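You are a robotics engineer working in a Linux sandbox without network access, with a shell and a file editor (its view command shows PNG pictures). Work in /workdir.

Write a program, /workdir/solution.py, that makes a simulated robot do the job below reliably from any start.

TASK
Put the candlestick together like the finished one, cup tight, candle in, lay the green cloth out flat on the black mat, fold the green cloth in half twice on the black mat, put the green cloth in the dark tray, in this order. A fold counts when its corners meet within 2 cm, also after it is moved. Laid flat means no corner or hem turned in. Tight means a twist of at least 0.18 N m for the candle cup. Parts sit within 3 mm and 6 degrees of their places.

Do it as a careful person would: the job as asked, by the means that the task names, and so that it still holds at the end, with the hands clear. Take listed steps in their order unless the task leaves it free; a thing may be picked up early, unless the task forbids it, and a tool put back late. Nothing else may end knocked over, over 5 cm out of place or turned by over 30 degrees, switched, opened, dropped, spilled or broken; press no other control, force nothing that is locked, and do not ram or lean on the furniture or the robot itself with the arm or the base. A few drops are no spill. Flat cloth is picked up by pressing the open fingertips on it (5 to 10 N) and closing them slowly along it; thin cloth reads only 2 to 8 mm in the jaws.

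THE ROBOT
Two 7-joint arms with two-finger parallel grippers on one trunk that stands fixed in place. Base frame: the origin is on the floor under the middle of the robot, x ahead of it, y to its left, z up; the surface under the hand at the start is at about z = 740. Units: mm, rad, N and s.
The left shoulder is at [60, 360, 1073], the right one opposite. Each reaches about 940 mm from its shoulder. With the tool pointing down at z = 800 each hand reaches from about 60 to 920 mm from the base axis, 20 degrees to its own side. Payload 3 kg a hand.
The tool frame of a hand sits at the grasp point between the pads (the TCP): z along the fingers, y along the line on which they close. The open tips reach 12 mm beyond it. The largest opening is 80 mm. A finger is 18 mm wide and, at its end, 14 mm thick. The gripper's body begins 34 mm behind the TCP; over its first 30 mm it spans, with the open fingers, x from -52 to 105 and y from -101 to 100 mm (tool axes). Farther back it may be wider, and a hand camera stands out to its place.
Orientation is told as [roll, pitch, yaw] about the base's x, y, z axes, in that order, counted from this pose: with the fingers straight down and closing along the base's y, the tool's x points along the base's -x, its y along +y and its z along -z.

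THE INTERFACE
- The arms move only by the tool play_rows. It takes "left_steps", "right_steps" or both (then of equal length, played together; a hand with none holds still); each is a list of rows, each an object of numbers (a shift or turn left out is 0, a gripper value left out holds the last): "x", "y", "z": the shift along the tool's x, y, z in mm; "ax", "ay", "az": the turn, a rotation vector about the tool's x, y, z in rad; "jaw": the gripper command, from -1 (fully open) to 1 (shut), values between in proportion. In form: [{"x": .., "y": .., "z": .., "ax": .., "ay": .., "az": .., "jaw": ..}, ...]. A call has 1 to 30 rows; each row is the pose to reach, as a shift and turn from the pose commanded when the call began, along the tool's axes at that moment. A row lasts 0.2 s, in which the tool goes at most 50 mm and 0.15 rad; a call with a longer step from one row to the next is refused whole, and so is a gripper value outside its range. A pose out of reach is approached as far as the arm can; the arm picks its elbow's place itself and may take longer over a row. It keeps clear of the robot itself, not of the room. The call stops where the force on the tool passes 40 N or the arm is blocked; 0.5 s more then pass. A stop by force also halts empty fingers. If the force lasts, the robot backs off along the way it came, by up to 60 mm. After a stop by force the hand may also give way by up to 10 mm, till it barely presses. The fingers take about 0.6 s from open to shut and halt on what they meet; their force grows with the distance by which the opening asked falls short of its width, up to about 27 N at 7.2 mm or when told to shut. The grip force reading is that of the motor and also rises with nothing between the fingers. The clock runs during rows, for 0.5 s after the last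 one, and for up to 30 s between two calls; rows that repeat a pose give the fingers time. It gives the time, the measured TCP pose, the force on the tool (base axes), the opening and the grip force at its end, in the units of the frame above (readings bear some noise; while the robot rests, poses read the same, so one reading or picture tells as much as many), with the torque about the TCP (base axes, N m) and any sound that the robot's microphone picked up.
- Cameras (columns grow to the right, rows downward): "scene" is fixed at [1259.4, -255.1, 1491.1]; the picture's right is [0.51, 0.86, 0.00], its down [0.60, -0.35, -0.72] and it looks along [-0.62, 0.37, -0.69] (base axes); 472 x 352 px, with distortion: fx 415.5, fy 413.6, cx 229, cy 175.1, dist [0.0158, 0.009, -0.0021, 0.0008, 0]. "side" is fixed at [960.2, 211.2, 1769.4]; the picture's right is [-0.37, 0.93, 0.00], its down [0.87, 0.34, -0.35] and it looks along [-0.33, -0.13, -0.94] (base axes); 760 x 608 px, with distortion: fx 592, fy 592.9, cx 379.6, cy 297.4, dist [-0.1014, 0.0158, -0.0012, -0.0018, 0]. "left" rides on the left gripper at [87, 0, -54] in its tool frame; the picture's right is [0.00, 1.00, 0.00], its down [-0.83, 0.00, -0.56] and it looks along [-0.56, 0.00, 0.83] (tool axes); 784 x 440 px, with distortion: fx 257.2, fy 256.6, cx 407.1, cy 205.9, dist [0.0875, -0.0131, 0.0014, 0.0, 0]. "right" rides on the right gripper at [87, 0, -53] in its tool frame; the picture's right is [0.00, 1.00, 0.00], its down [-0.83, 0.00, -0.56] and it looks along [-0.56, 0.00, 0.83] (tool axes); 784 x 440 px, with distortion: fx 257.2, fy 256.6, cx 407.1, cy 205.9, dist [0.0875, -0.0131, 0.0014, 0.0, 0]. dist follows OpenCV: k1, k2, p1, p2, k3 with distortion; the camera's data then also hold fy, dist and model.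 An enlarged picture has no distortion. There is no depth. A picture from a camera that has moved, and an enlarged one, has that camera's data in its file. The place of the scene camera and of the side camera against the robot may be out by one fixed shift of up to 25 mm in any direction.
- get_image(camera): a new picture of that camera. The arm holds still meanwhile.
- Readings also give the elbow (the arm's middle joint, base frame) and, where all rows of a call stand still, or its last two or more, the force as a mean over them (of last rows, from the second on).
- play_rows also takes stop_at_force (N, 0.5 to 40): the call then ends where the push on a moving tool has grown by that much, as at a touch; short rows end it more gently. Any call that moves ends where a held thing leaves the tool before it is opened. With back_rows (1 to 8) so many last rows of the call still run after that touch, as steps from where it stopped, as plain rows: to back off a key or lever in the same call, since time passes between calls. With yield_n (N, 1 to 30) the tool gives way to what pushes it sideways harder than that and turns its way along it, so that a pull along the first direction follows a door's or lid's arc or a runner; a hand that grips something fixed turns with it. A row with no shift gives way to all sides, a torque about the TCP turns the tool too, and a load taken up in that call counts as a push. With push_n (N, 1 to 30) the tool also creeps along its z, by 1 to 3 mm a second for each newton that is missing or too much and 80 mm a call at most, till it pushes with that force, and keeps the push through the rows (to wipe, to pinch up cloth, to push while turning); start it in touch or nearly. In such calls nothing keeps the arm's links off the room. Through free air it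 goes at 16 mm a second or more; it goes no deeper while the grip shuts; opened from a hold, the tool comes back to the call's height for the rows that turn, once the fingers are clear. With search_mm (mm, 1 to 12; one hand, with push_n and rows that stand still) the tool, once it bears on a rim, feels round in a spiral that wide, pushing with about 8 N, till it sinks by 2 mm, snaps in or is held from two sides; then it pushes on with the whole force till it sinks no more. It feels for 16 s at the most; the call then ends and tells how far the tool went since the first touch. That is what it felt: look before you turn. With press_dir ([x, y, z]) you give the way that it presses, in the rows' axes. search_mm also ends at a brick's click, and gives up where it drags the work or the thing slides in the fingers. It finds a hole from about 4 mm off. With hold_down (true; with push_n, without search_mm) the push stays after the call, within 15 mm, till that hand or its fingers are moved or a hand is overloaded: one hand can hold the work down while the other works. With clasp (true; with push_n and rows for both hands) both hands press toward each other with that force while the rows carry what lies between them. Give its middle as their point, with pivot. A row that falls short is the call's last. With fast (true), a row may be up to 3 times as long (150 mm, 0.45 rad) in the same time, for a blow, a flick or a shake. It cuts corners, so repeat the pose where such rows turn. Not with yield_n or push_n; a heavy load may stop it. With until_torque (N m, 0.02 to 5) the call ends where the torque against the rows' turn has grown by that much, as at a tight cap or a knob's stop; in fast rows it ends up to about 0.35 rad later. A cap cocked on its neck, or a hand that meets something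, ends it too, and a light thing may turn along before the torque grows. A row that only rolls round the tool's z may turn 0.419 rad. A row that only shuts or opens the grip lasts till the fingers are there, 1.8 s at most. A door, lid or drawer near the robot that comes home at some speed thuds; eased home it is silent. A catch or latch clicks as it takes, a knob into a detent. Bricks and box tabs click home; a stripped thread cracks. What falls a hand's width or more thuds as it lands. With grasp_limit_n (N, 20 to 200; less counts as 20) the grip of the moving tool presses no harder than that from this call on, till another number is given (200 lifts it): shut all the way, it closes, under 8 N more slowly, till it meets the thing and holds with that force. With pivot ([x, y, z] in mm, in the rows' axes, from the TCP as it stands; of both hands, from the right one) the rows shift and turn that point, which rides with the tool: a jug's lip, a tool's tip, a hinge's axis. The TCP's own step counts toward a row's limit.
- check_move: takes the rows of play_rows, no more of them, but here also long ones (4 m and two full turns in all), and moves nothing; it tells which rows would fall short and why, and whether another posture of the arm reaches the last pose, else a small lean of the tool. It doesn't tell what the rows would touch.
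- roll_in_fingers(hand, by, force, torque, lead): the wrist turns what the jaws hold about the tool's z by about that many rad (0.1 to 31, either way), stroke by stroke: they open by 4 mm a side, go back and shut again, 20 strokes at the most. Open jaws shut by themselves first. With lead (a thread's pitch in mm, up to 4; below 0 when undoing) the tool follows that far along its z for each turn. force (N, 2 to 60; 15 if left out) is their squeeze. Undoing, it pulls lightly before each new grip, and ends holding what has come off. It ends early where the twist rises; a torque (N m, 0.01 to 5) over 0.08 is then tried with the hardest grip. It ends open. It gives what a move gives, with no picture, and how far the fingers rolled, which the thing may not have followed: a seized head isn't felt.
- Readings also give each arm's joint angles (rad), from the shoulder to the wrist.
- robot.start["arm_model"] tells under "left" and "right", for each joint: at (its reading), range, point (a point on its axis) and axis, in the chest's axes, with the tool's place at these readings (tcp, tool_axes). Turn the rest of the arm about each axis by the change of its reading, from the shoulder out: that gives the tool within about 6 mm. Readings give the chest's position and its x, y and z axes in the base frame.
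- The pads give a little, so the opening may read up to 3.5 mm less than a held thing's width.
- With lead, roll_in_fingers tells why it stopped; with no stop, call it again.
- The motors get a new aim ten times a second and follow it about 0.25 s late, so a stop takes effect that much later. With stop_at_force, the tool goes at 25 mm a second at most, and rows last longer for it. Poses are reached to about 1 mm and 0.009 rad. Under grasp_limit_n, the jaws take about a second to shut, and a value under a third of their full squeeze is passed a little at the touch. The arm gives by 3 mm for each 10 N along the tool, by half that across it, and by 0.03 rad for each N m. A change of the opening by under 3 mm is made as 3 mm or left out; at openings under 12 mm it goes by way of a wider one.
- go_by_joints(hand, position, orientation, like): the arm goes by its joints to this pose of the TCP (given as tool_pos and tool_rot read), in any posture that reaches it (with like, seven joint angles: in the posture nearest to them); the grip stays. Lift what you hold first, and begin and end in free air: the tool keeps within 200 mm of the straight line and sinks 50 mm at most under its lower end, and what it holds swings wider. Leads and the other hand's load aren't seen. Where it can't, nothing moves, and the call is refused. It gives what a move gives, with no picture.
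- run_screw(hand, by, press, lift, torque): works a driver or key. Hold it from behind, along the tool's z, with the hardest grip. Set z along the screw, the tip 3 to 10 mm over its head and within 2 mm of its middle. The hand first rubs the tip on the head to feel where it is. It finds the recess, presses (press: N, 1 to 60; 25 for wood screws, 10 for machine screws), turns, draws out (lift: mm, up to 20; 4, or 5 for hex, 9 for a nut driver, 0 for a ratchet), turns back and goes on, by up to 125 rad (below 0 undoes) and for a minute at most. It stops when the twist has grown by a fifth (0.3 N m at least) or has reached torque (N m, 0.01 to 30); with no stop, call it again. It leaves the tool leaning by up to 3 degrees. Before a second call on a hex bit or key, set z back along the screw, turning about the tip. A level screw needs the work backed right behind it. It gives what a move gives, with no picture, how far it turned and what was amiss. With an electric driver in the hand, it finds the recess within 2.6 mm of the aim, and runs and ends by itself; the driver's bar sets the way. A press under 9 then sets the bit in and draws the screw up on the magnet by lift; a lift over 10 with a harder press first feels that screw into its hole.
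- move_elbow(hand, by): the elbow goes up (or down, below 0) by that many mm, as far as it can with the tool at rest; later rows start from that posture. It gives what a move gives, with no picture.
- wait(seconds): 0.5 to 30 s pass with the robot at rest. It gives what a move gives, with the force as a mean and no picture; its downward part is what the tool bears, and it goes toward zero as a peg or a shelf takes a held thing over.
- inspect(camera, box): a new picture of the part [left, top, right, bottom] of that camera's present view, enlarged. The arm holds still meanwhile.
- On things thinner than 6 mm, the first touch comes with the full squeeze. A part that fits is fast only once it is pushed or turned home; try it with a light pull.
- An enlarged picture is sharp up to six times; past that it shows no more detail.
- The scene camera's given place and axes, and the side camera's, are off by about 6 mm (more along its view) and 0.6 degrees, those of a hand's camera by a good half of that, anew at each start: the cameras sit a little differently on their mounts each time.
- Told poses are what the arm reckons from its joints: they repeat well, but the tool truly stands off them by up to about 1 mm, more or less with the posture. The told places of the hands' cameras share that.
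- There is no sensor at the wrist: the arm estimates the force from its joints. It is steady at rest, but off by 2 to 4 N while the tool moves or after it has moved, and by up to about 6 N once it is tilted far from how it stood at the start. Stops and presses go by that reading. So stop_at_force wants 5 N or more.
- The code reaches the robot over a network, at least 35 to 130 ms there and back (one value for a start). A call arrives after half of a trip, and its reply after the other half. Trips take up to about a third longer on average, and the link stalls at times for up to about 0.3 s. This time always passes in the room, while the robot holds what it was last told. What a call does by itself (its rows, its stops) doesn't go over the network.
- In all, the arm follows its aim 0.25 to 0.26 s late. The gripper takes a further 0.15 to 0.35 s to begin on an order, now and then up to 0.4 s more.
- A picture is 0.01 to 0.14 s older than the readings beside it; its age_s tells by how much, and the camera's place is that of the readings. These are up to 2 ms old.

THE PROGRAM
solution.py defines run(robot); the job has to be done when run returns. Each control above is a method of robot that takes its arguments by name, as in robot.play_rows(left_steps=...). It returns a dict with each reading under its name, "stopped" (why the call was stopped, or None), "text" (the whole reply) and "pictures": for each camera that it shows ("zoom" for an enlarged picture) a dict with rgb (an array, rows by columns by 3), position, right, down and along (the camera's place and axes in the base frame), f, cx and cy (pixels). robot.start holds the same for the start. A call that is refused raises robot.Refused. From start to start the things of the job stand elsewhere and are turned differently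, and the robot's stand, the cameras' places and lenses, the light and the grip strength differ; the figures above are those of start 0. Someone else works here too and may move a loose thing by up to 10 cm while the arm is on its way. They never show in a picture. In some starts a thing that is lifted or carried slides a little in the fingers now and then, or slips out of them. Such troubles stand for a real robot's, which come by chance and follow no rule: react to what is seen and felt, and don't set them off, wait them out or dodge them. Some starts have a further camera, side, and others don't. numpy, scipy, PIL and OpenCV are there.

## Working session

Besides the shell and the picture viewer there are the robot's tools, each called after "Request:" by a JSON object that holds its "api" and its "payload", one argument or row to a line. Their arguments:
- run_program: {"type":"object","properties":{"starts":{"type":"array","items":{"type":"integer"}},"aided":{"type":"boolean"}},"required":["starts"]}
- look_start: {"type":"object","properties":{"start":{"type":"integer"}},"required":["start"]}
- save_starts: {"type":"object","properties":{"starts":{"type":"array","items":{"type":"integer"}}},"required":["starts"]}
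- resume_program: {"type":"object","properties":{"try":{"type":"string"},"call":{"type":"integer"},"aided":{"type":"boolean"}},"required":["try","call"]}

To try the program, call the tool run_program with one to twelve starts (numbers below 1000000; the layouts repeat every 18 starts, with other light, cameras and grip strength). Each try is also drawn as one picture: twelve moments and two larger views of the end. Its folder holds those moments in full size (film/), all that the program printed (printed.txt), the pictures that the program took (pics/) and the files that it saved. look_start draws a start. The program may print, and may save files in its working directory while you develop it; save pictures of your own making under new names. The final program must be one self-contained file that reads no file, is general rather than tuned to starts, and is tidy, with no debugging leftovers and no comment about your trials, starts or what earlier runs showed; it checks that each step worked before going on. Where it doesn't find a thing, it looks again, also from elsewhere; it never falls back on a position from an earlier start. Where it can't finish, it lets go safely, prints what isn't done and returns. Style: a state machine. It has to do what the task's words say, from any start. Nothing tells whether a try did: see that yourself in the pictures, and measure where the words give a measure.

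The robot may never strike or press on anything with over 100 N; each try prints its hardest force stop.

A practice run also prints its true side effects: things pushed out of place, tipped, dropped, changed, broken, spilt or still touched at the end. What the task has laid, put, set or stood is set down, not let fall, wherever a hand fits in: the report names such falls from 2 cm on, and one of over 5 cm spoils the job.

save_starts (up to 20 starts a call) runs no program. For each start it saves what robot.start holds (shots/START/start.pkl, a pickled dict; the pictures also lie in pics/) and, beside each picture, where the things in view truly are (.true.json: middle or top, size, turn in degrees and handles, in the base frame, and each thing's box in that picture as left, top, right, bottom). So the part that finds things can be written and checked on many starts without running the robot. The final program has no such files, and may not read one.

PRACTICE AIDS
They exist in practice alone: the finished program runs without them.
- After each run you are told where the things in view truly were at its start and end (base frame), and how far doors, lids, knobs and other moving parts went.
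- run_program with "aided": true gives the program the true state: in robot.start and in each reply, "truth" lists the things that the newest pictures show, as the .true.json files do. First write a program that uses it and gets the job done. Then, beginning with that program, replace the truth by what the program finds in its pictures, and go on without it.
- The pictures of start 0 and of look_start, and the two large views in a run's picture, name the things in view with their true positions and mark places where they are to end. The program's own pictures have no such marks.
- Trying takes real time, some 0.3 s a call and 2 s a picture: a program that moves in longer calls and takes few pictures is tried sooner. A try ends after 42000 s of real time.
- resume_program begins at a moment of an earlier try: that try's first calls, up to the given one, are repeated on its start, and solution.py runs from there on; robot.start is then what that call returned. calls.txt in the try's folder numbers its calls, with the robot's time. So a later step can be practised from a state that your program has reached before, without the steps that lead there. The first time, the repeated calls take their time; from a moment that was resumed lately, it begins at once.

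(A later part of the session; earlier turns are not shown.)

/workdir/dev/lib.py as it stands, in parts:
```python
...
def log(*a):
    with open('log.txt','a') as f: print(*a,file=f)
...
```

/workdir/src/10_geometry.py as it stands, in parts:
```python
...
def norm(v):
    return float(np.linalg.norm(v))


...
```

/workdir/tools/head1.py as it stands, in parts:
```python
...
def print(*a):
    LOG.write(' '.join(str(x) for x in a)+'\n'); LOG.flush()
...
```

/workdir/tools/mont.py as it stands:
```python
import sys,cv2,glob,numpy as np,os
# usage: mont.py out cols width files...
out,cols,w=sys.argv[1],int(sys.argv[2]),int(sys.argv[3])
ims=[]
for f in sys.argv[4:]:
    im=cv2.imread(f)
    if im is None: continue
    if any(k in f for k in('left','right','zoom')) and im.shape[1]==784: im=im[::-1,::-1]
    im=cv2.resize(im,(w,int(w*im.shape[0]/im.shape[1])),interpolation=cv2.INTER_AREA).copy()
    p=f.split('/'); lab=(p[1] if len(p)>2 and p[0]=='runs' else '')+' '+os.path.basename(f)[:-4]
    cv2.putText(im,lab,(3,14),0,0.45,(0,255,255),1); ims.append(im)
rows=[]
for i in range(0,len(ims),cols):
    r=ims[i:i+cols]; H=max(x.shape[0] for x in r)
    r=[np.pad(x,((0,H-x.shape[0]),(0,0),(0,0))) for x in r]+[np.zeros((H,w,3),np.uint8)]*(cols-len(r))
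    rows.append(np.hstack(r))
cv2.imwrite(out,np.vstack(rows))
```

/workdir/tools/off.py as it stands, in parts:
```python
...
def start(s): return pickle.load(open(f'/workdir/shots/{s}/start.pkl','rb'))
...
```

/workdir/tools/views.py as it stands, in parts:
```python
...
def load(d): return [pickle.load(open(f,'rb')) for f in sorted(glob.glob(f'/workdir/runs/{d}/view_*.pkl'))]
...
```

```bash
cd /workdir; python - <<'E'
import pickle
s=pickle.load(open('shots/0/start.pkl','rb'))
for h in ('left','right'):
    m=s['arm_model'][h]; print(h, m if not isinstance(m,dict) else '')
    if isinstance(m,dict):
        for k,v in m.items():
            if isinstance(v,list) and isinstance(v[0],dict):
                for j in v: print('  ',j)
            else: print('  ',k,v)
E
grep -h -o "[a-z]* hand out of reach[^/]*" runs/046_start*/log.txt | sed -E 's/row [0-9]+/row/g; s/by [0-9.]+ mm.*//' | sort | uniq -c | sort -rn | head; grep -c "at its end" runs/046_start*/log.txt; head -5 runs/046_start60/calls.txt; grep -n "at its end" runs/046_start6[01]/log.txt | cut -c1-140
```

```text
left 
   at [0.25499, -0.09198, 0.09721, 2.15077, 0.00995, 1.08228, 0.34627]
   range [[-2.86234, 2.86234], [-1.72788, 1.72788], [-2.86234, 2.86234], [0.10472, 3.03687], [-2.86234, 2.86234], [-0.57596, 3.12414], [-3.64774, 2.07694]]
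   point [[60.0, 360.0, 0.0], [60.0, 360.0, 0.0], [31.9, 367.3, 314.7], [109.0, 338.9, 322.2], [464.0, 209.6, 214.9], [464.0, 209.6, 214.9], [546.7, 179.7, 107.9]]
   axis [[0.0, 0.0, -1.0], [0.2523, 0.9676, 0.0], [0.0889, -0.0232, -0.9958], [0.3447, 0.9387, 0.0089], [-0.8304, 0.3005, 0.4693], [0.3404, 0.9403, 0.0002], [-0.0002, -0.0002, 1.0]]
   slides [False, False, False, False, False, False, False]
   tcp [546.8, 179.7, 7.9]
   tool_axes [[-1.0, 0.0011, -0.0002], [0.0011, 1.0, 0.0002], [0.0002, 0.0002, -1.0]]
right 
   at [0.17558, -0.05079, 0.08238, 2.14431, 0.00489, 1.04894, 0.25656]
   range [[-2.86234, 2.86234], [-1.72788, 1.72788], [-2.86234, 2.86234], [0.10472, 3.03687], [-2.86234, 2.86234], [-0.57596, 3.12414], [-3.64774, 2.07694]]
   point [[60.0, -360.0, 0.0], [60.0, -360.0, 0.0], [44.2, -362.8, 315.6], [123.9, -341.8, 319.8], [485.5, -246.9, 199.5], [485.5, -246.9, 199.5], [570.6, -224.7, 92.4]]
   axis [[0.0, 0.0, 1.0], [-0.1747, 0.9846, 0.0], [-0.05, -0.0089, 0.9987], [-0.2551, 0.9669, -0.0042], [0.8383, 0.219, -0.4994], [-0.2527, 0.9675, 0.0001], [-0.001, -0.0001, -1.0]]
   slides [False, False, False, False, False, False, False]
   tcp [570.5, -224.7, -7.6]
   tool_axes [[-1.0, 0.0011, 0.001], [0.0011, 1.0, -0.0001], [-0.001, -0.0001, -1.0]]
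     78 right hand out of reach, approached as far as the arm can: row (row: joint 1 at its end (1 is at the shoulder); short 
     12 right hand out of reach, approached as far as the arm can: row (row: joint 1, 2 at its end (1 is at the shoulder); short 
      8 left hand out of reach, approached as far as the arm can: row (row: joint 1 at its end (1 is at the shoulder); short 
      2 right hand out of reach, approached as far as the arm can: row (row: the arm would meet the other arm; short 
      2 right hand out of reach, approached as far as the arm can: row (row: the arm is stretched; short 
      2 left hand out of reach, approached as far as the arm can: row (row: joint 1, 2 at its end (1 is at the shoulder); short 
runs/046_start60/log.txt:6
runs/046_start61/log.txt:8
runs/046_start62/log.txt:0
runs/046_start63/log.txt:0
runs/046_start64/log.txt:0
runs/046_start65/log.txt:0
runs/046_start66/log.txt:0
runs/046_start67/log.txt:4
runs/046_start68/log.txt:2
runs/046_start69/log.txt:0
runs/046_start70/log.txt:90
runs/046_start71/log.txt:0
1 1.2 s play_rows
2 1.3 s get_image
3 1.4 s get_image
4 4.2 s play_rows
5 6.4 s play_rows
runs/046_start60/log.txt:765:  #521 check_move {} t=896.0 rt=4852 >> left hand would fall short: row 7, 8, 9 (row 7: joint 1 at its end (1 i
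runs/046_start60/log.txt:1033:  #699 play_rows {} t=1277.2 rt=7150 |l n20 [838.3, 186.6, 774.5] [0.071, -0.016, -1.578] F[-2.0, -1.0, 0.3] T
runs/046_start60/log.txt:1039:  #703 play_rows {} t=1283.8 rt=7170 |l n7 [827.7, 189.7, 1041.0] [0.074, -0.016, -1.578] F[-1.9, -1.3, -0.3] 
runs/046_start60/log.txt:1040:  #704 play_rows {} t=1284.8 rt=7172 |l n2 [827.6, 191.7, 1048.7] [0.077, -0.023, -1.569] F[-0.7, -0.8, -0.1] 
runs/046_start60/log.txt:1066:  #718 play_rows {} t=1318.7 rt=7276 |l n10 [921.2, 185.9, 1033.7] [0.524, -0.119, -1.551] F[-1.2, -1.2, 0.0] 
runs/046_start60/log.txt:1067:  #719 play_rows {} t=1319.7 rt=7281 |l n14 [913.4, 186.3, 1010.1] [0.455, -0.113, -1.55] F[-1.5, -1.1, 0.3] T
runs/046_start61/log.txt:544:  #388 check_move {} t=553.4 rt=2134 >> left hand would fall short: row 6, 7, 8 (row 6: joint 1 at its end (1 i
runs/046_start61/log.txt:545:  #389 check_move {} t=553.4 rt=2136 >> left hand would fall short: row 5, 6, 7 (row 5: joint 1 at its end (1 i
runs/046_start61/log.txt:923:  #637 check_move {} t=1054.4 rt=6099 >> left hand would fall short: row 6, 8 (row 6: joint 1 at its end (1 is 
runs/046_start61/log.txt:1064:  #732 play_rows {} t=1260.3 rt=7151 |l n20 [838.1, 187.3, 775.6] [0.077, -0.007, -1.581] F[1.8, 0.1, 0.2] T[-
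runs/046_start61/log.txt:1070:  #736 play_rows {} t=1265.9 rt=7165 |l n7 [827.2, 190.1, 1044.2] [0.075, -0.007, -1.583] F[-0.9, 0.6, 0.1] T[
runs/046_start61/log.txt:1071:  #737 play_rows {} t=1267.0 rt=7167 |l n2 [826.9, 191.5, 1050.7] [0.079, -0.016, -1.583] F[0.8, 0.4, -0.1] T[
runs/046_start61/log.txt:1097:  #751 play_rows {} t=1301.0 rt=7278 |l n10 [923.5, 189.5, 1033.9] [0.532, -0.096, -1.594] F[0.2, -0.9, 0.0] T
runs/046_start61/log.txt:1098:  #752 play_rows {} t=1302.7 rt=7286 |l n14 [915.0, 188.8, 1014.0] [0.473, -0.091, -1.588] F[0.3, -0.6, -1.2] 
```

```bash
cd /workdir; cat > /tmp/s1.py <<'E'
import json,glob,numpy as np,sys,itertools
np.set_printoptions(suppress=True,precision=0,linewidth=220)
fs=[]
for d in sorted(glob.glob(f'/workdir/runs/{sys.argv[1]}_start*')):
    k=int(d.split('start')[1]); dy=100*(k%18==3); prev=None
    for l in open(d+'/log.txt'):
        if l.startswith('MEAS'):
            m=json.loads(l[5:])
            if m['label']=='stow':
                C=np.array(m['corners']); P=np.array(m['pts'])-[755,400+dy]; D=lambda C:max(np.linalg.norm(a-b) for a,b in itertools.combinations(np.array(C),2))
                e=P[1]-P[0]+P[2]-P[3]; print(k,m['shot'],'mis',prev['misfit'],'->',m['misfit'],'D',round(D(prev['corners'])),'->',round(D(C)),'pts',P.ravel(),'mid',P.mean(0),'turn',round(np.degrees(np.arctan2(e[1],e[0]))),'corners',(C-[755,400+dy,745]).mean(0),'sides',np.array(m['sides']),'gaps',np.array(m['gaps']))
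                fs.append(f"{d}/top_{m['shot']:02d}.png")
            prev=m
open('/tmp/fs.txt','w').write(' '.join(fs))
E
python /tmp/s1.py 046; python tools/mont.py view/a.png 5 310 $(cat /tmp/fs.txt)
```

```text
60 31 mis 10.4 -> 20.0 D 21 -> 22 pts [-57. -92. 103. -52.  63.  88. -78.  61.] mid [8. 1.] turn 13 corners [-44. -80.   8.] sides [164. 145. 143. 154.] gaps [12.  5.  5.  1.]
61 10 mis 6.1 -> 5.3 D 13 -> 11 pts [-44. -97. 106. -54.  61.  87. -83.  50.] mid [10. -3.] turn 15 corners [-38. -94.   5.] sides [156. 148. 148. 152.] gaps [2. 3. 3. 1.]
61 25 mis 3.7 -> 10.0 D 16 -> 16 pts [-53. -92.  97. -50.  60.  90. -85.  63.] mid [5. 3.] turn 13 corners [-50. -85.   9.] sides [156. 145. 147. 158.] gaps [6. 2. 2. 1.]
62 14 mis 7.4 -> 7.2 D 10 -> 9 pts [-62. -81.  91. -61.  64.  84. -83.  67.] mid [3. 2.] turn 7 corners [-55. -79.   5.] sides [154. 148. 148. 149.] gaps [2. 4. 4. 2.]
62 25 mis 5.7 -> 7.5 D 16 -> 13 pts [-43. -93. 106. -49.  56.  89. -84.  50.] mid [ 9. -1.] turn 16 corners [-35. -90.   5.] sides [155. 147. 146. 149.] gaps [2. 5. 5. 0.]
63 32 mis 7.0 -> 8.6 D 18 -> 18 pts [-47. -98. 105. -48.  57.  88. -86.  52.] mid [ 7. -1.] turn 16 corners [-41. -89.   8.] sides [161. 144. 147. 154.] gaps [4. 2. 3. 2.]
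64 8 mis 6.5 -> 5.3 D 10 -> 9 pts [-39. -93. 108. -44.  56.  93. -85.  52.] mid [10.  2.] turn 17 corners [-36. -91.   5.] sides [155. 147. 147. 153.] gaps [2. 3. 3. 2.]
65 18 mis 9.7 -> 14.1 D 12 -> 14 pts [-54. -82.  97. -56.  62.  91. -86.  63.] mid [5. 4.] turn 10 corners [-48. -80.  11.] sides [153. 151. 151. 149.] gaps [2. 9. 2. 3.]
68 15 mis 6.8 -> 13.3 D 16 -> 18 pts [ -28. -104.  113.  -40.   57.   93.  -85.   47.] mid [14. -1.] turn 21 corners [-25. -94.  12.] sides [155. 144. 148. 162.] gaps [8. 1. 3. 2.]
68 24 mis 4.5 -> 11.4 D 15 -> 15 pts [-54. -92.  95. -51.  58.  90. -87.  60.] mid [3. 2.] turn 13 corners [-51. -84.   6.] sides [155. 146. 148. 156.] gaps [ 7.  0.  2. -0.]
69 21 mis 9.5 -> 18.5 D 19 -> 22 pts [ -40. -101.  110.  -47.   61.   92.  -82.   56.] mid [12. -0.] turn 17 corners [-31. -90.   4.] sides [160. 148. 148. 163.] gaps [12.  1.  2.  2.]
71 9 mis 6.2 -> 10.2 D 13 -> 10 pts [ -23. -107.  119.  -48.   60.   88.  -81.   34.] mid [19. -8.] turn 22 corners [ -21. -102.    4.] sides [154. 147. 151. 153.] gaps [2. 6. 5. 2.]
```

View /workdir/view/a.png

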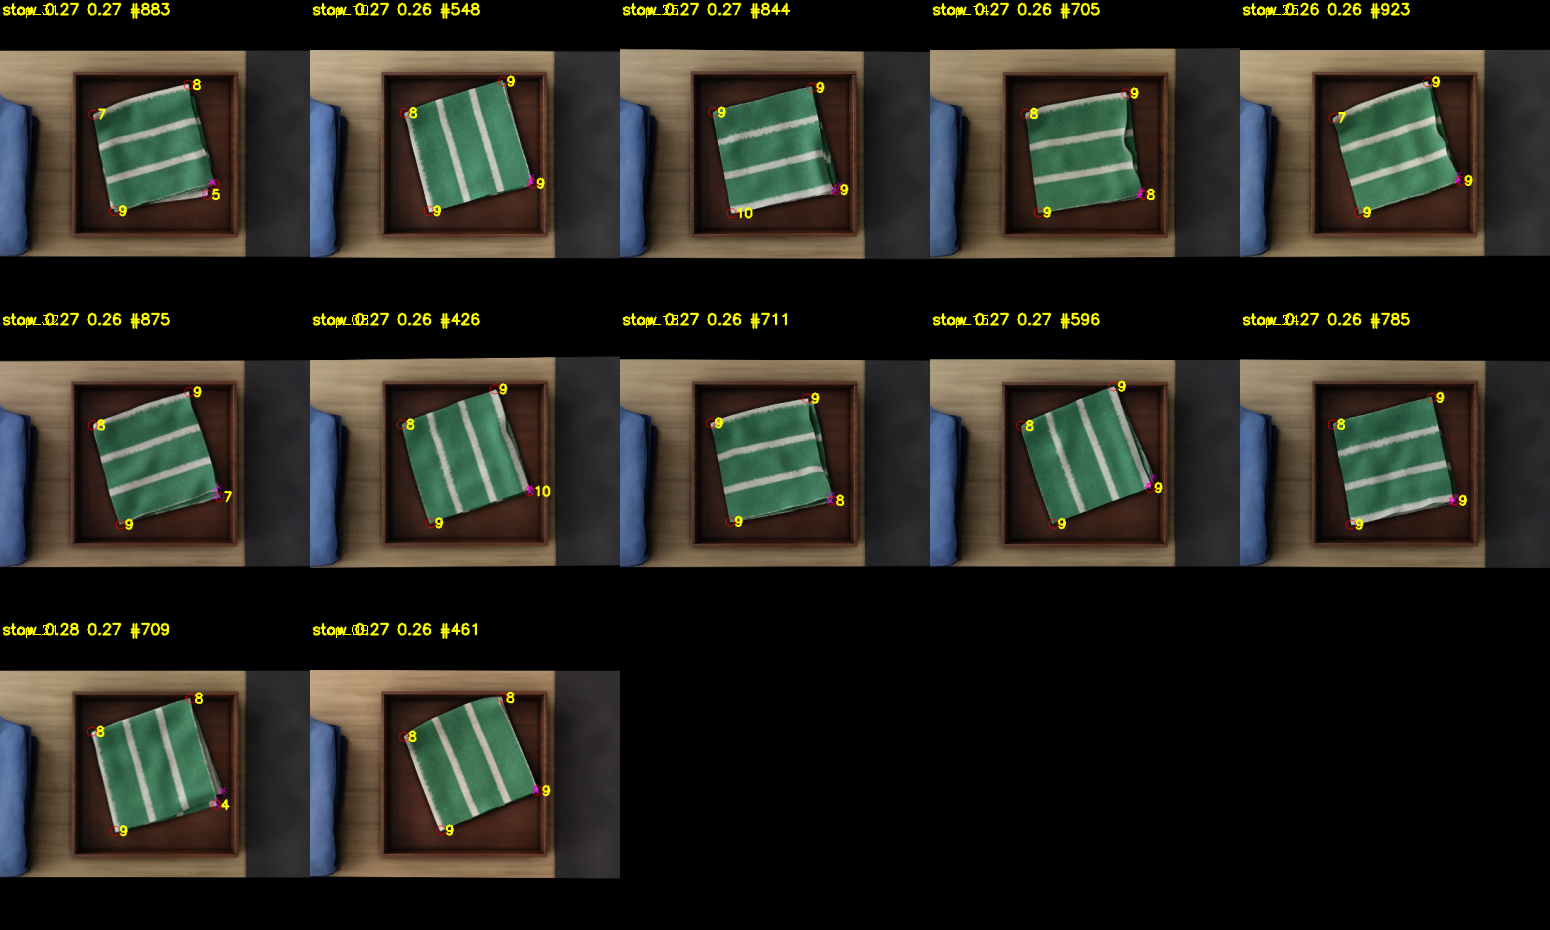

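```bash
cd /workdir; cat tools/f2b.py; python tools/f2b.py 046; python tools/f1b.py 046
```

```text
import sys,glob,json,numpy as np
np.set_printoptions(suppress=True,precision=0,linewidth=220)
for run in sys.argv[1:]:
  for d in sorted(glob.glob(f'/workdir/runs/{run}_start*'),key=lambda d:int(d.split('start')[-1])):
    last=None; V=''; W=''
    for l in open(d+'/log.txt'):
        if l.startswith('V '): V=l[2:].strip()
        if l.startswith('KEEP') and 'shut' in l: W=json.loads(l[5:])['label']
        if l.startswith('MEAS'):
            m=json.loads(l[5:])
            if m['label']=='fold_first' and m['corners'] and last['corners']:
                c0=np.array(last['corners']); o=np.argsort(c0[:,1]); (rn,rf),(ln,lf)=[sorted(ix,key=lambda i:c0[i,0]) for ix in(o[:2],o[2:])]
                order=[lf,ln,rn,rf]  # bottom to top after the second fold (left half is laid under)
                c=np.array(m['corners']); F1=f"F1 L{(c[lf]-c[ln])} R{(c[rf]-c[rn])}"
            elif last and m['corners'] and (last['label'] in('fold_first','fold_second') and m['label'] in('fold_second','setback','stow')):
                c=np.array(m['corners'])[order]; mid=c.mean(0); D=np.linalg.norm(c[:,None]-c,axis=2).max()
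                print(d[-2:],m['label'][:6],V.replace('"','')[1:-1] if m['label']!='stow' else '',W,F1 if m['label']!='stow' else '',f'D{D:.0f} m{m["misfit"]:.0f}',np.array(m['sides']),'lf,ln,rn,rf',*[np.r_[p[:2]-mid[:2],p[2]-742] for p in c])
            last=m
60 setbac   F1 L[-17.  -3.  -5.] R[ 6. -2.  1.] D100 m45 [107. 155. 166. 153.] lf,ln,rn,rf [-9.  4. 13.] [ 0. 58.  1.] [  9. -41.   7.] [  0. -20.  24.]
60 fold_s   F1 L[ 1. -2. -2.] R[-2. -2. -2.] D21 m10 [154. 148. 150. 154.] lf,ln,rn,rf [ 2. -6.  2.] [ 1. -4.  6.] [6. 2. 3.] [-10.  10.   9.]
60 stow    D22 m20 [164. 145. 143. 154.] lf,ln,rn,rf [ 2. -4.  9.] [ 6. -0. 15.] [ 4. -4.  7.] [-12.   8.  15.]
61 fold_s   F1 L[ 1. -2. -5.] R[ 1. -3. -1.] D13 m6 [149. 146. 152. 150.] lf,ln,rn,rf [-4.  2.  2.] [-4. -2.  7.] [7. 0. 1.] [0. 0. 1.]
61 stow    D11 m5 [156. 148. 148. 152.] lf,ln,rn,rf [-5.  1.  7.] [-2. -1. 13.] [ 6. -1.  5.] [0. 0. 7.]
61 fold_s   F1 L[ 5.  5. -3.] R[ 0.  3. -3.] D16 m4 [151. 148. 149. 148.] lf,ln,rn,rf [-6.  3.  8.] [-0. -0. 10.] [ 8. -3.  2.] [-0.  1.  7.]
61 stow    D16 m10 [156. 145. 147. 158.] lf,ln,rn,rf [-5.  4. 14.] [ 1.  3. 16.] [ 6. -6.  7.] [-1. -1. 12.]
62 fold_s   F1 L[ 4. -3. -4.] R[ 6. -7. -2.] D10 m7 [149. 145. 150. 151.] lf,ln,rn,rf [-2.  2.  4.] [-2. -5.  7.] [ 5. -0.  1.] [-2.  4.  2.]
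62 stow    D9 m7 [154. 148. 148. 149.] lf,ln,rn,rf [-3.  1.  8.] [ 1. -1. 13.] [ 5. -2.  6.] [-3.  2.  6.]
62 fold_s   F1 L[  5.  -5. -10.] R[ 2. -9.  1.] D16 m6 [150. 146. 148. 148.] lf,ln,rn,rf [-2.  1.  3.] [-2. -4. 13.] [8. 0. 1.] [-4.  2.  1.]
62 stow    D13 m8 [155. 147. 146. 149.] lf,ln,rn,rf [-3.  1.  6.] [ 0. -1. 16.] [ 6. -1.  6.] [-4.  1.  4.]
63 setbac   F1 L[13.  2. -6.] R[ 19.  -3. -11.] D289 m42 [152. 254. 146. 298.] lf,ln,rn,rf [ 12. 144.   1.] [ -2. 144.   8.] [ -15. -144.   10.] [   5. -145.    1.]
63 fold_s   F1 L[ -3.  -2. -17.] R[ 3. -6.  0.] D28 m16 [160. 148. 145. 159.] lf,ln,rn,rf [ 4. -8.  1.] [-1. -4. 20.] [ 9. -1.  4.] [-13.  12.   1.]
63 fold_s   F1 L[  1.   8. -10.] R[17. 17. -6.] D18 m7 [153. 145. 150. 154.] lf,ln,rn,rf [-5. -2.  8.] [ 3. -0. 16.] [ 7. -2.  3.] [-5.  4.  1.]
63 stow    D18 m9 [161. 144. 147. 154.] lf,ln,rn,rf [-5. -3. 12.] [ 4.  2. 19.] [ 8. -3.  7.] [-6.  3.  4.]
64 fold_s   F1 L[ 2.  5. -1.] R[  1.  -1. -14.] D10 m6 [152. 146. 151. 148.] lf,ln,rn,rf [-5. -1.  6.] [ 4. -3.  6.] [3. 2. 1.] [-3.  1.  4.]
64 stow    D9 m5 [155. 147. 147. 153.] lf,ln,rn,rf [-4. -0.  9.] [ 2.  1. 12.] [ 4. -0.  4.] [-2. -0.  8.]
65 fold_s   F1 L[ 4. -6. -4.] R[ 3. -4.  0.] D19 m8 [148. 151. 149. 147.] lf,ln,rn,rf [-2.  2. 13.] [-1. -2. 23.] [ 6. -0.  6.] [-4.  2.  5.]
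65 fold_s   F1 L[ 2. -4. -3.] R[ 0. -4. -6.] D155 m144 [ 62. 144. 183. 296.] lf,ln,rn,rf [-29.  69.  13.] [ 40. -70.   4.] [ 17. -37.   3.] [-27.  38.   6.]
66 fold_s   F1 L[2. 6. 1.] R[ 4.  1. -6.] D32 m23 [164. 143. 149. 159.] lf,ln,rn,rf [-12.   6.  10.] [ 3. -1.  8.] [15. -8.  1.] [-7.  3.  8.]
68 fold_s   F1 L[ 6.  3. -3.] R[5. 2. 0.] D16 m7 [152. 145. 149. 153.] lf,ln,rn,rf [-5.  3. 10.] [-5.  1. 11.] [ 8. -4.  4.] [ 3. -1.  6.]
68 stow    D18 m13 [155. 144. 148. 162.] lf,ln,rn,rf [-6.  4. 18.] [-4.  2. 18.] [ 8. -4.  9.] [ 2. -2. 14.]
68 fold_s   F1 L[-2. -2. -3.] R[ 5. -3. -6.] D15 m4 [149. 148. 150. 150.] lf,ln,rn,rf [-1. -2.  6.] [-2.  1. 13.] [ 7. -2.  1.] [-3.  3.  1.]
68 stow    D15 m11 [155. 146. 148. 156.] lf,ln,rn,rf [-1. -0. 11.] [ 0.  4. 16.] [ 5. -4.  4.] [-4.  2.  4.]
69 fold_s   F1 L[ 4. -5. -1.] R[17. -3. -1.] D30 m16 [164. 146. 153. 153.] lf,ln,rn,rf [-11.   2.   3.] [ 6. -8.  2.] [14. -7.  1.] [-9. 12.  1.]
69 fold_s   F1 L[ 4.  6. -4.] R[ 3.  2. -2.] D19 m10 [157. 146. 151. 153.] lf,ln,rn,rf [-10.   4.   1.] [-2.  3.  8.] [ 8. -3.  1.] [ 5. -3.  2.]
69 stow    D22 m18 [160. 148. 148. 163.] lf,ln,rn,rf [-12.   4.   5.] [-4.  4. 11.] [ 9. -4.  4.] [ 6. -4.  7.]
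71 fold_s   F1 L[ 2. -3. -3.] R[ 0. -4. -2.] D13 m6 [151. 146. 151. 151.] lf,ln,rn,rf [-2. -1.  4.] [-2. -2. 10.] [6. 2. 1.] [-2.  0.  2.]
71 stow    D10 m10 [154. 147. 151. 153.] lf,ln,rn,rf [-3.  0.  8.] [-1. -1. 13.] [4. 1. 4.] [-1.  0.  5.]
start60 shot9 pre m13 sides[279. 294. 291. 296.] post m10 sides[146. 294. 140. 294.] g[-2.  1. -1.  5.] | R n2f3 z0 1,6 top-low[ 6. -2.  1.] z 5,6 L n1f0 z0 6,14 top-low[-17.  -3.  -5.] z 6,1
start60 shot29 pre m12 sides[280. 286. 295. 294.] post m8 sides[142. 295. 147. 295.] g[ 0. -1.  2.  3.] | R n3f0 z0 1,14 top-low[-2. -2. -2.] z 3,1 L n2f1 z0 1,18 top-low[ 1. -2. -2.] z 3,1
start61 shot8 pre m15 sides[277. 293. 291. 299.] post m5 sides[148. 299. 150. 297.] g[ 3. -1.  2. -1.] | R n1f0 z0 1,16 top-low[ 1. -3. -1.] z 2,1 L n2f3 z0 3,15 top-low[ 1. -2. -5.] z 6,1
start61 shot23 pre m7 sides[293. 289. 285. 298.] post m7 sides[147. 293. 143. 299.] g[ 1.  4. -0. -0.] | R n2f1 z0 2,12 top-low[ 0.  3. -3.] z 4,1 L n3f0 z0 5,11 top-low[ 5.  5. -3.] z 4,1
start62 shot12 pre m12 sides[283. 296. 280. 294.] post m4 sides[148. 294. 146. 296.] g[ 2.  0.  2. -0.] | R n3f0 z0 3,14 top-low[ 6. -7. -2.] z 3,1 L n2f1 z0 2,18 top-low[ 4. -3. -4.] z 5,1
start62 shot23 pre m8 sides[288. 295. 293. 297.] post m7 sides[149. 292. 146. 301.] g[ 4. -2. -2. -1.] | R n3f0 z0 4,13 top-low[ 2. -9.  1.] z 5,6 L n2f1 z0 1,20 top-low[  5.  -5. -10.] z 11,1
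start63 shot6 pre m13 sides[280. 292. 279. 292.] post m6 sides[148. 294. 144. 299.] g[ 2.  2. -1. -2.] | R n0f1 z0 11,14 top-low[ 19.  -3. -11.] z 12,1 L n3f2 z0 1,1 top-low[13.  2. -6.] z 8,2
start63 shot20 pre m6 sides[288. 289. 289. 297.] post m9 sides[144. 295. 147. 298.] g[ 5. -3.  2. -2.] | R n1f2 z0 1,11 top-low[ 3. -6.  0.] z 1,1 L n0f3 z0 11,17 top-low[ -3.  -2. -17.] z 18,1
start63 shot30 pre m11 sides[285. 294. 294. 294.] post m9 sides[141. 295. 150. 300.] g[-4. -0. -1.  5.] | R n0f3 z0 2,1 top-low[17. 17. -6.] z 11,5 L n1f2 z0 10,8 top-low[  1.   8. -10.] z 11,1
start64 shot6 pre m7 sides[293. 290. 291. 299.] post m7 sides[146. 295. 143. 303.] g[ 2.  1. -1.  0.] | R n0f1 z0 15,10 top-low[  1.  -1. -14.] z 15,1 L n3f2 z0 1,1 top-low[ 2.  5. -1.] z 2,1
start65 shot15 pre m13 sides[292. 279. 287. 290.] post m8 sides[144. 290. 144. 297.] g[ 5. -1. -2. -1.] | R n3f0 z0 1,11 top-low[ 3. -4.  0.] z 1,1 L n2f1 z0 1,15 top-low[ 4. -6. -4.] z 13,9
start65 shot25 pre m6 sides[295. 288. 290. 297.] post m3 sides[148. 296. 148. 297.] g[2. 0. 2. 0.] | R n1f2 z0 9,9 top-low[ 0. -4. -6.] z 12,6 L n0f3 z0 6,1 top-low[ 2. -4. -3.] z 12,9
start66 shot5 pre m10 sides[294. 282. 295. 297.] post m15 sides[153. 291. 146. 307.] g[ 9. -2.  2.  9.] | R n3f0 z0 3,4 top-low[  6. -11.  -5.] z 6,1 L n2f1 z0 1,20 top-low[-12. -11.  -2.] z 3,1
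start66 shot18 pre m8 sides[285. 297. 284. 299.] post m9 sides[153. 294. 145. 305.] g[ 5. -1.  1.  1.] | R n0f1 z0 7,20 top-low[ 4.  1. -6.] z 7,1 L n3f2 z0 1,12 top-low[2. 6. 1.] z 3,4
start67 shot18 pre m13 sides[290. 285. 279. 298.] post m17 sides[147. 295. 142. 309.] g[11.  1. -0. -2.] | R n1f2 z0 6,3 top-low[ 16. -10.  -1.] z 6,5 L n0f3 z0 5,23 top-low[  4. -11.  -6.] z 7,1
start68 shot13 pre m22 sides[290. 294. 270. 302.] post m6 sides[144. 295. 144. 301.] g[ 2. -1. -2.  1.] | R n0f1 z0 1,18 top-low[5. 2. 0.] z 1,1 L n3f2 z0 1,9 top-low[ 6.  3. -3.] z 6,3
start68 shot22 pre m11 sides[288. 291. 294. 295.] post m7 sides[145. 289. 151. 296.] g[-0. -2.  3.  2.] | R n2f1 z0 3,3 top-low[ 5. -3. -6.] z 11,5 L n3f0 z0 5,1 top-low[-2. -2. -3.] z 6,3
start69 shot6 pre m9 sides[285. 294. 293. 301.] post m6 sides[146. 296. 146. 302.] g[ 0.  1. -0. -0.] | R n0f1 z0 1,1 top-low[17. -3. -1.] z 2,1 L n3f2 z0 1,1 top-low[ 4. -5. -1.] z 2,1
start69 shot19 pre m7 sides[285. 292. 293. 294.] post m7 sides[143. 294. 151. 303.] g[-2. -0. -1.  4.] | R n2f3 z0 5,6 top-low[ 3.  2. -2.] z 7,5 L n1f0 z0 3,4 top-low[ 4.  6. -4.] z 5,1
start71 shot7 pre m13 sides[279. 290. 290. 300.] post m3 sides[149. 297. 149. 298.] g[2. 2. 1. 0.] | R n1f0 z0 1,16 top-low[ 0. -4. -2.] z 3,1 L n2f3 z0 2,17 top-low[ 2. -3. -3.] z 4,1
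```

```bash
cd /workdir; cat > tools/seq.py <<'E'
import json,glob,sys,re
for d in sorted(glob.glob(f'/workdir/runs/{sys.argv[1]}_start*'),key=lambda d:int(d.split('start')[1])):
    out=[]
    for l in open(d+'/log.txt'):
        if l.startswith('MEAS'):
            m=json.loads(l[5:]); lab={'trail':'t','away':'a','toward':'T','smooth':'s','fold_first':'F1','fold_second':'F2','stow':'ST','unfold':'U','setback':'X'}.get(m['label'],m['label'][:3])
            out.append(f"{m['shot']}{lab}{m['area']/292**2*100:.0f}"+(f"/{max(m['faults']):.0f}" if m.get('faults') else f"m{m['misfit']:.0f}" if m['folds'] else '')); t=m['t']
        if l.startswith('JOB DONE'): out.append('DONE'+l.split()[2].split('.')[0])
    print(d[-2:],' '.join(out),'|',t if out else '')
E
python tools/seq.py 046
```

```text
60 1jud20 2t31 3a83 4a99/38 5T98/19 6s99/15 7a101/13 8s101/9 9F151m10 10X24m45 11U26 12t29 13a56 14a61 15a84 16T97/30 17a98/24 18a100/18 19s100/13 20T97/19 21s98/16 22X90/48 23X49 24a100/9 25T97/25 26s99/13 27a100/16 28s100/8 29F151m8 30F227m10 31ST27m20 | 1674.0
61 1jud20 2t30 3a73 4T100/11 5s101/10 6a101/11 7s101/10 8F152m5 9F227m6 10ST27m5 DONE878 11U22 12X22 13t29 14t38 15a66 16t32 17a74 18T96/15 19s96/16 20X92/29 21X48 22a101/4 23F152m7 24F227m4 25ST27m10 DONE1515 | 1515.6
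62 1jud21 2t28 3a68 4a82 5t33 6T84 7a93/41 8T98/9 9s99/14 10a99/9 11s99/8 12F152m4 13F226m7 14ST27m7 DONE1157 15U22 16t37 17T33 18a38 19a67 20a90 21s92/40 22T103/8 23F152m7 24F226m6 25ST26m8 DONE1628 | 1628.7
63 1jud20 2t30 3a68 4T99/18 5s100/8 6F152m6 7X49m42 8X49m42 9U28 10t47 11a95/26 12s96/23 13T98/12 14s98/12 15a103/9 16T98/18 17s99/13 18a101/10 19s102/6 20F152m9 21F227m16 22U19 23t25 24t54 25a59 26t33 27a72 28T99/14 29s100/12 30F152m9 31F227m7 32ST27m9 DONE1645 | 1645.6
64 1jud20 2t30 3a60 4T97/19 5s101/4 6F152m7 7F227m6 8ST27m5 9X27m6 10X27m6 11X27m6 12X27m6 13X27m6 14X27m5 15X27m5 16X27m6 | 709.3
65 1jud20 2t29 3a64 4X63 5a46 6t41 7a22 8t39 9a51 10t43 11a60 12a84 13T100/9 14s100/9 15F151m8 16F226m8 17s26m10 18ST27m14 19U21 20t46 21T84 22a91/66 23T100/17 24s101/7 25F152m3 26F235m144 | 1501.1
66 1jud20 2t42 3a99/9 4s100/8 5F152m15 6U26 7t26 8t21 9t26 10t22 11t33 12a50 13a77 14T97/16 15s99/11 16a99/9 17s99/7 18F152m9 19F228m23 20U22 21t29 22t31 23t37 24a88 25T97/15 26s97/14 27a92/29 28s92/28 | 1472.0
67 1jud20 2t42 3a57 4t41 5a53 6a49 7t37 8a47 9t33 10a89 11T96/18 12a97/14 13s100/10 14T97/34 15s98/22 16a99/14 17s100/8 18F152m17 19U25 20t24 21t39 22T38 23a74 24T94/33 25a99/18 26s99/15 | 1601.7
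68 1jud20 2t33 3a73 4T99/14 5s99/12 6a102/12 7T99/16 8s99/12 9a101/15 10s101/13 11T99/17 12s101/8 13F151m6 14F227m7 15ST27m13 16U17 17t43 18a41 19T47 20a99/14 21s99/11 22F151m7 23F226m4 24ST27m11 DONE1407 | 1407.2
69 1jud20 2t33 3a82 4T100/11 5s102/4 6F152m6 7F228m16 8U36 9a40 10a55 11t38 12a41 13a38 14t32 15a78 16T101/8 17s101/9 18a101/6 19F153m7 20F227m10 21ST28m18 22U20 23t18 24t23 25t35 26T55 | 1437.7
70  | 
71 1jud20 2t30 3a50 4T101/9 5s101/10 6a101/8 7F152m3 8F227m6 9ST27m10 10X27m10 11X27m9 12X27m9 13X27m9 14X27m10 15X27m10 16X27m10 17X27m9 | 793.1
```

```bash
cd /workdir; ls; wc -l src/*.py; ls dev tools
```

```text
dev
pics
runs
shots
solution.py
src
start0
tools
view
    42 src/00_head.py
   299 src/10_geometry.py
   193 src/20_arms.py
   300 src/30_table.py
   214 src/40_parts.py
   223 src/50_bench.py
   563 src/60_candlestick.py
   535 src/70_cloth.py
   248 src/90_job.py
  2617 total
dev:
bench1.py
cloth1.py
cloth2.py
cloth3.py
cloth4.py
cloth5.py
dbg.py
dragtest.py
full.py
lib.py
pinch1.py
queue.json
r1.py
r2.py
r23.py
r24.py
r25.py
r3.py
r30.py
r31.py
r4.py
res.py
states.py
stick1.py
stick2.py

tools:
arch.py
build.py
cam.py
dry_cloth2.py
dry_cloth4.py
dry_cloth5.py
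dry_grasps.py
dry_job.py
dry_res.py
dry_stick.py
f1.py
f1b.py
f1c.py
f2b.py
fake.py
fake2.py
fake3.py
flat.py
grasps.py
head0.py
head1.py
hems.py
lg.py
meas.py
mont.py
off.py
peek.py
pick.py
pics.py
reach.py
sel.py
seq.py
shapes.py
sm.py
snaps.py
states.py
sub.py
survey.py
tops.py
truth.py
views.py
```

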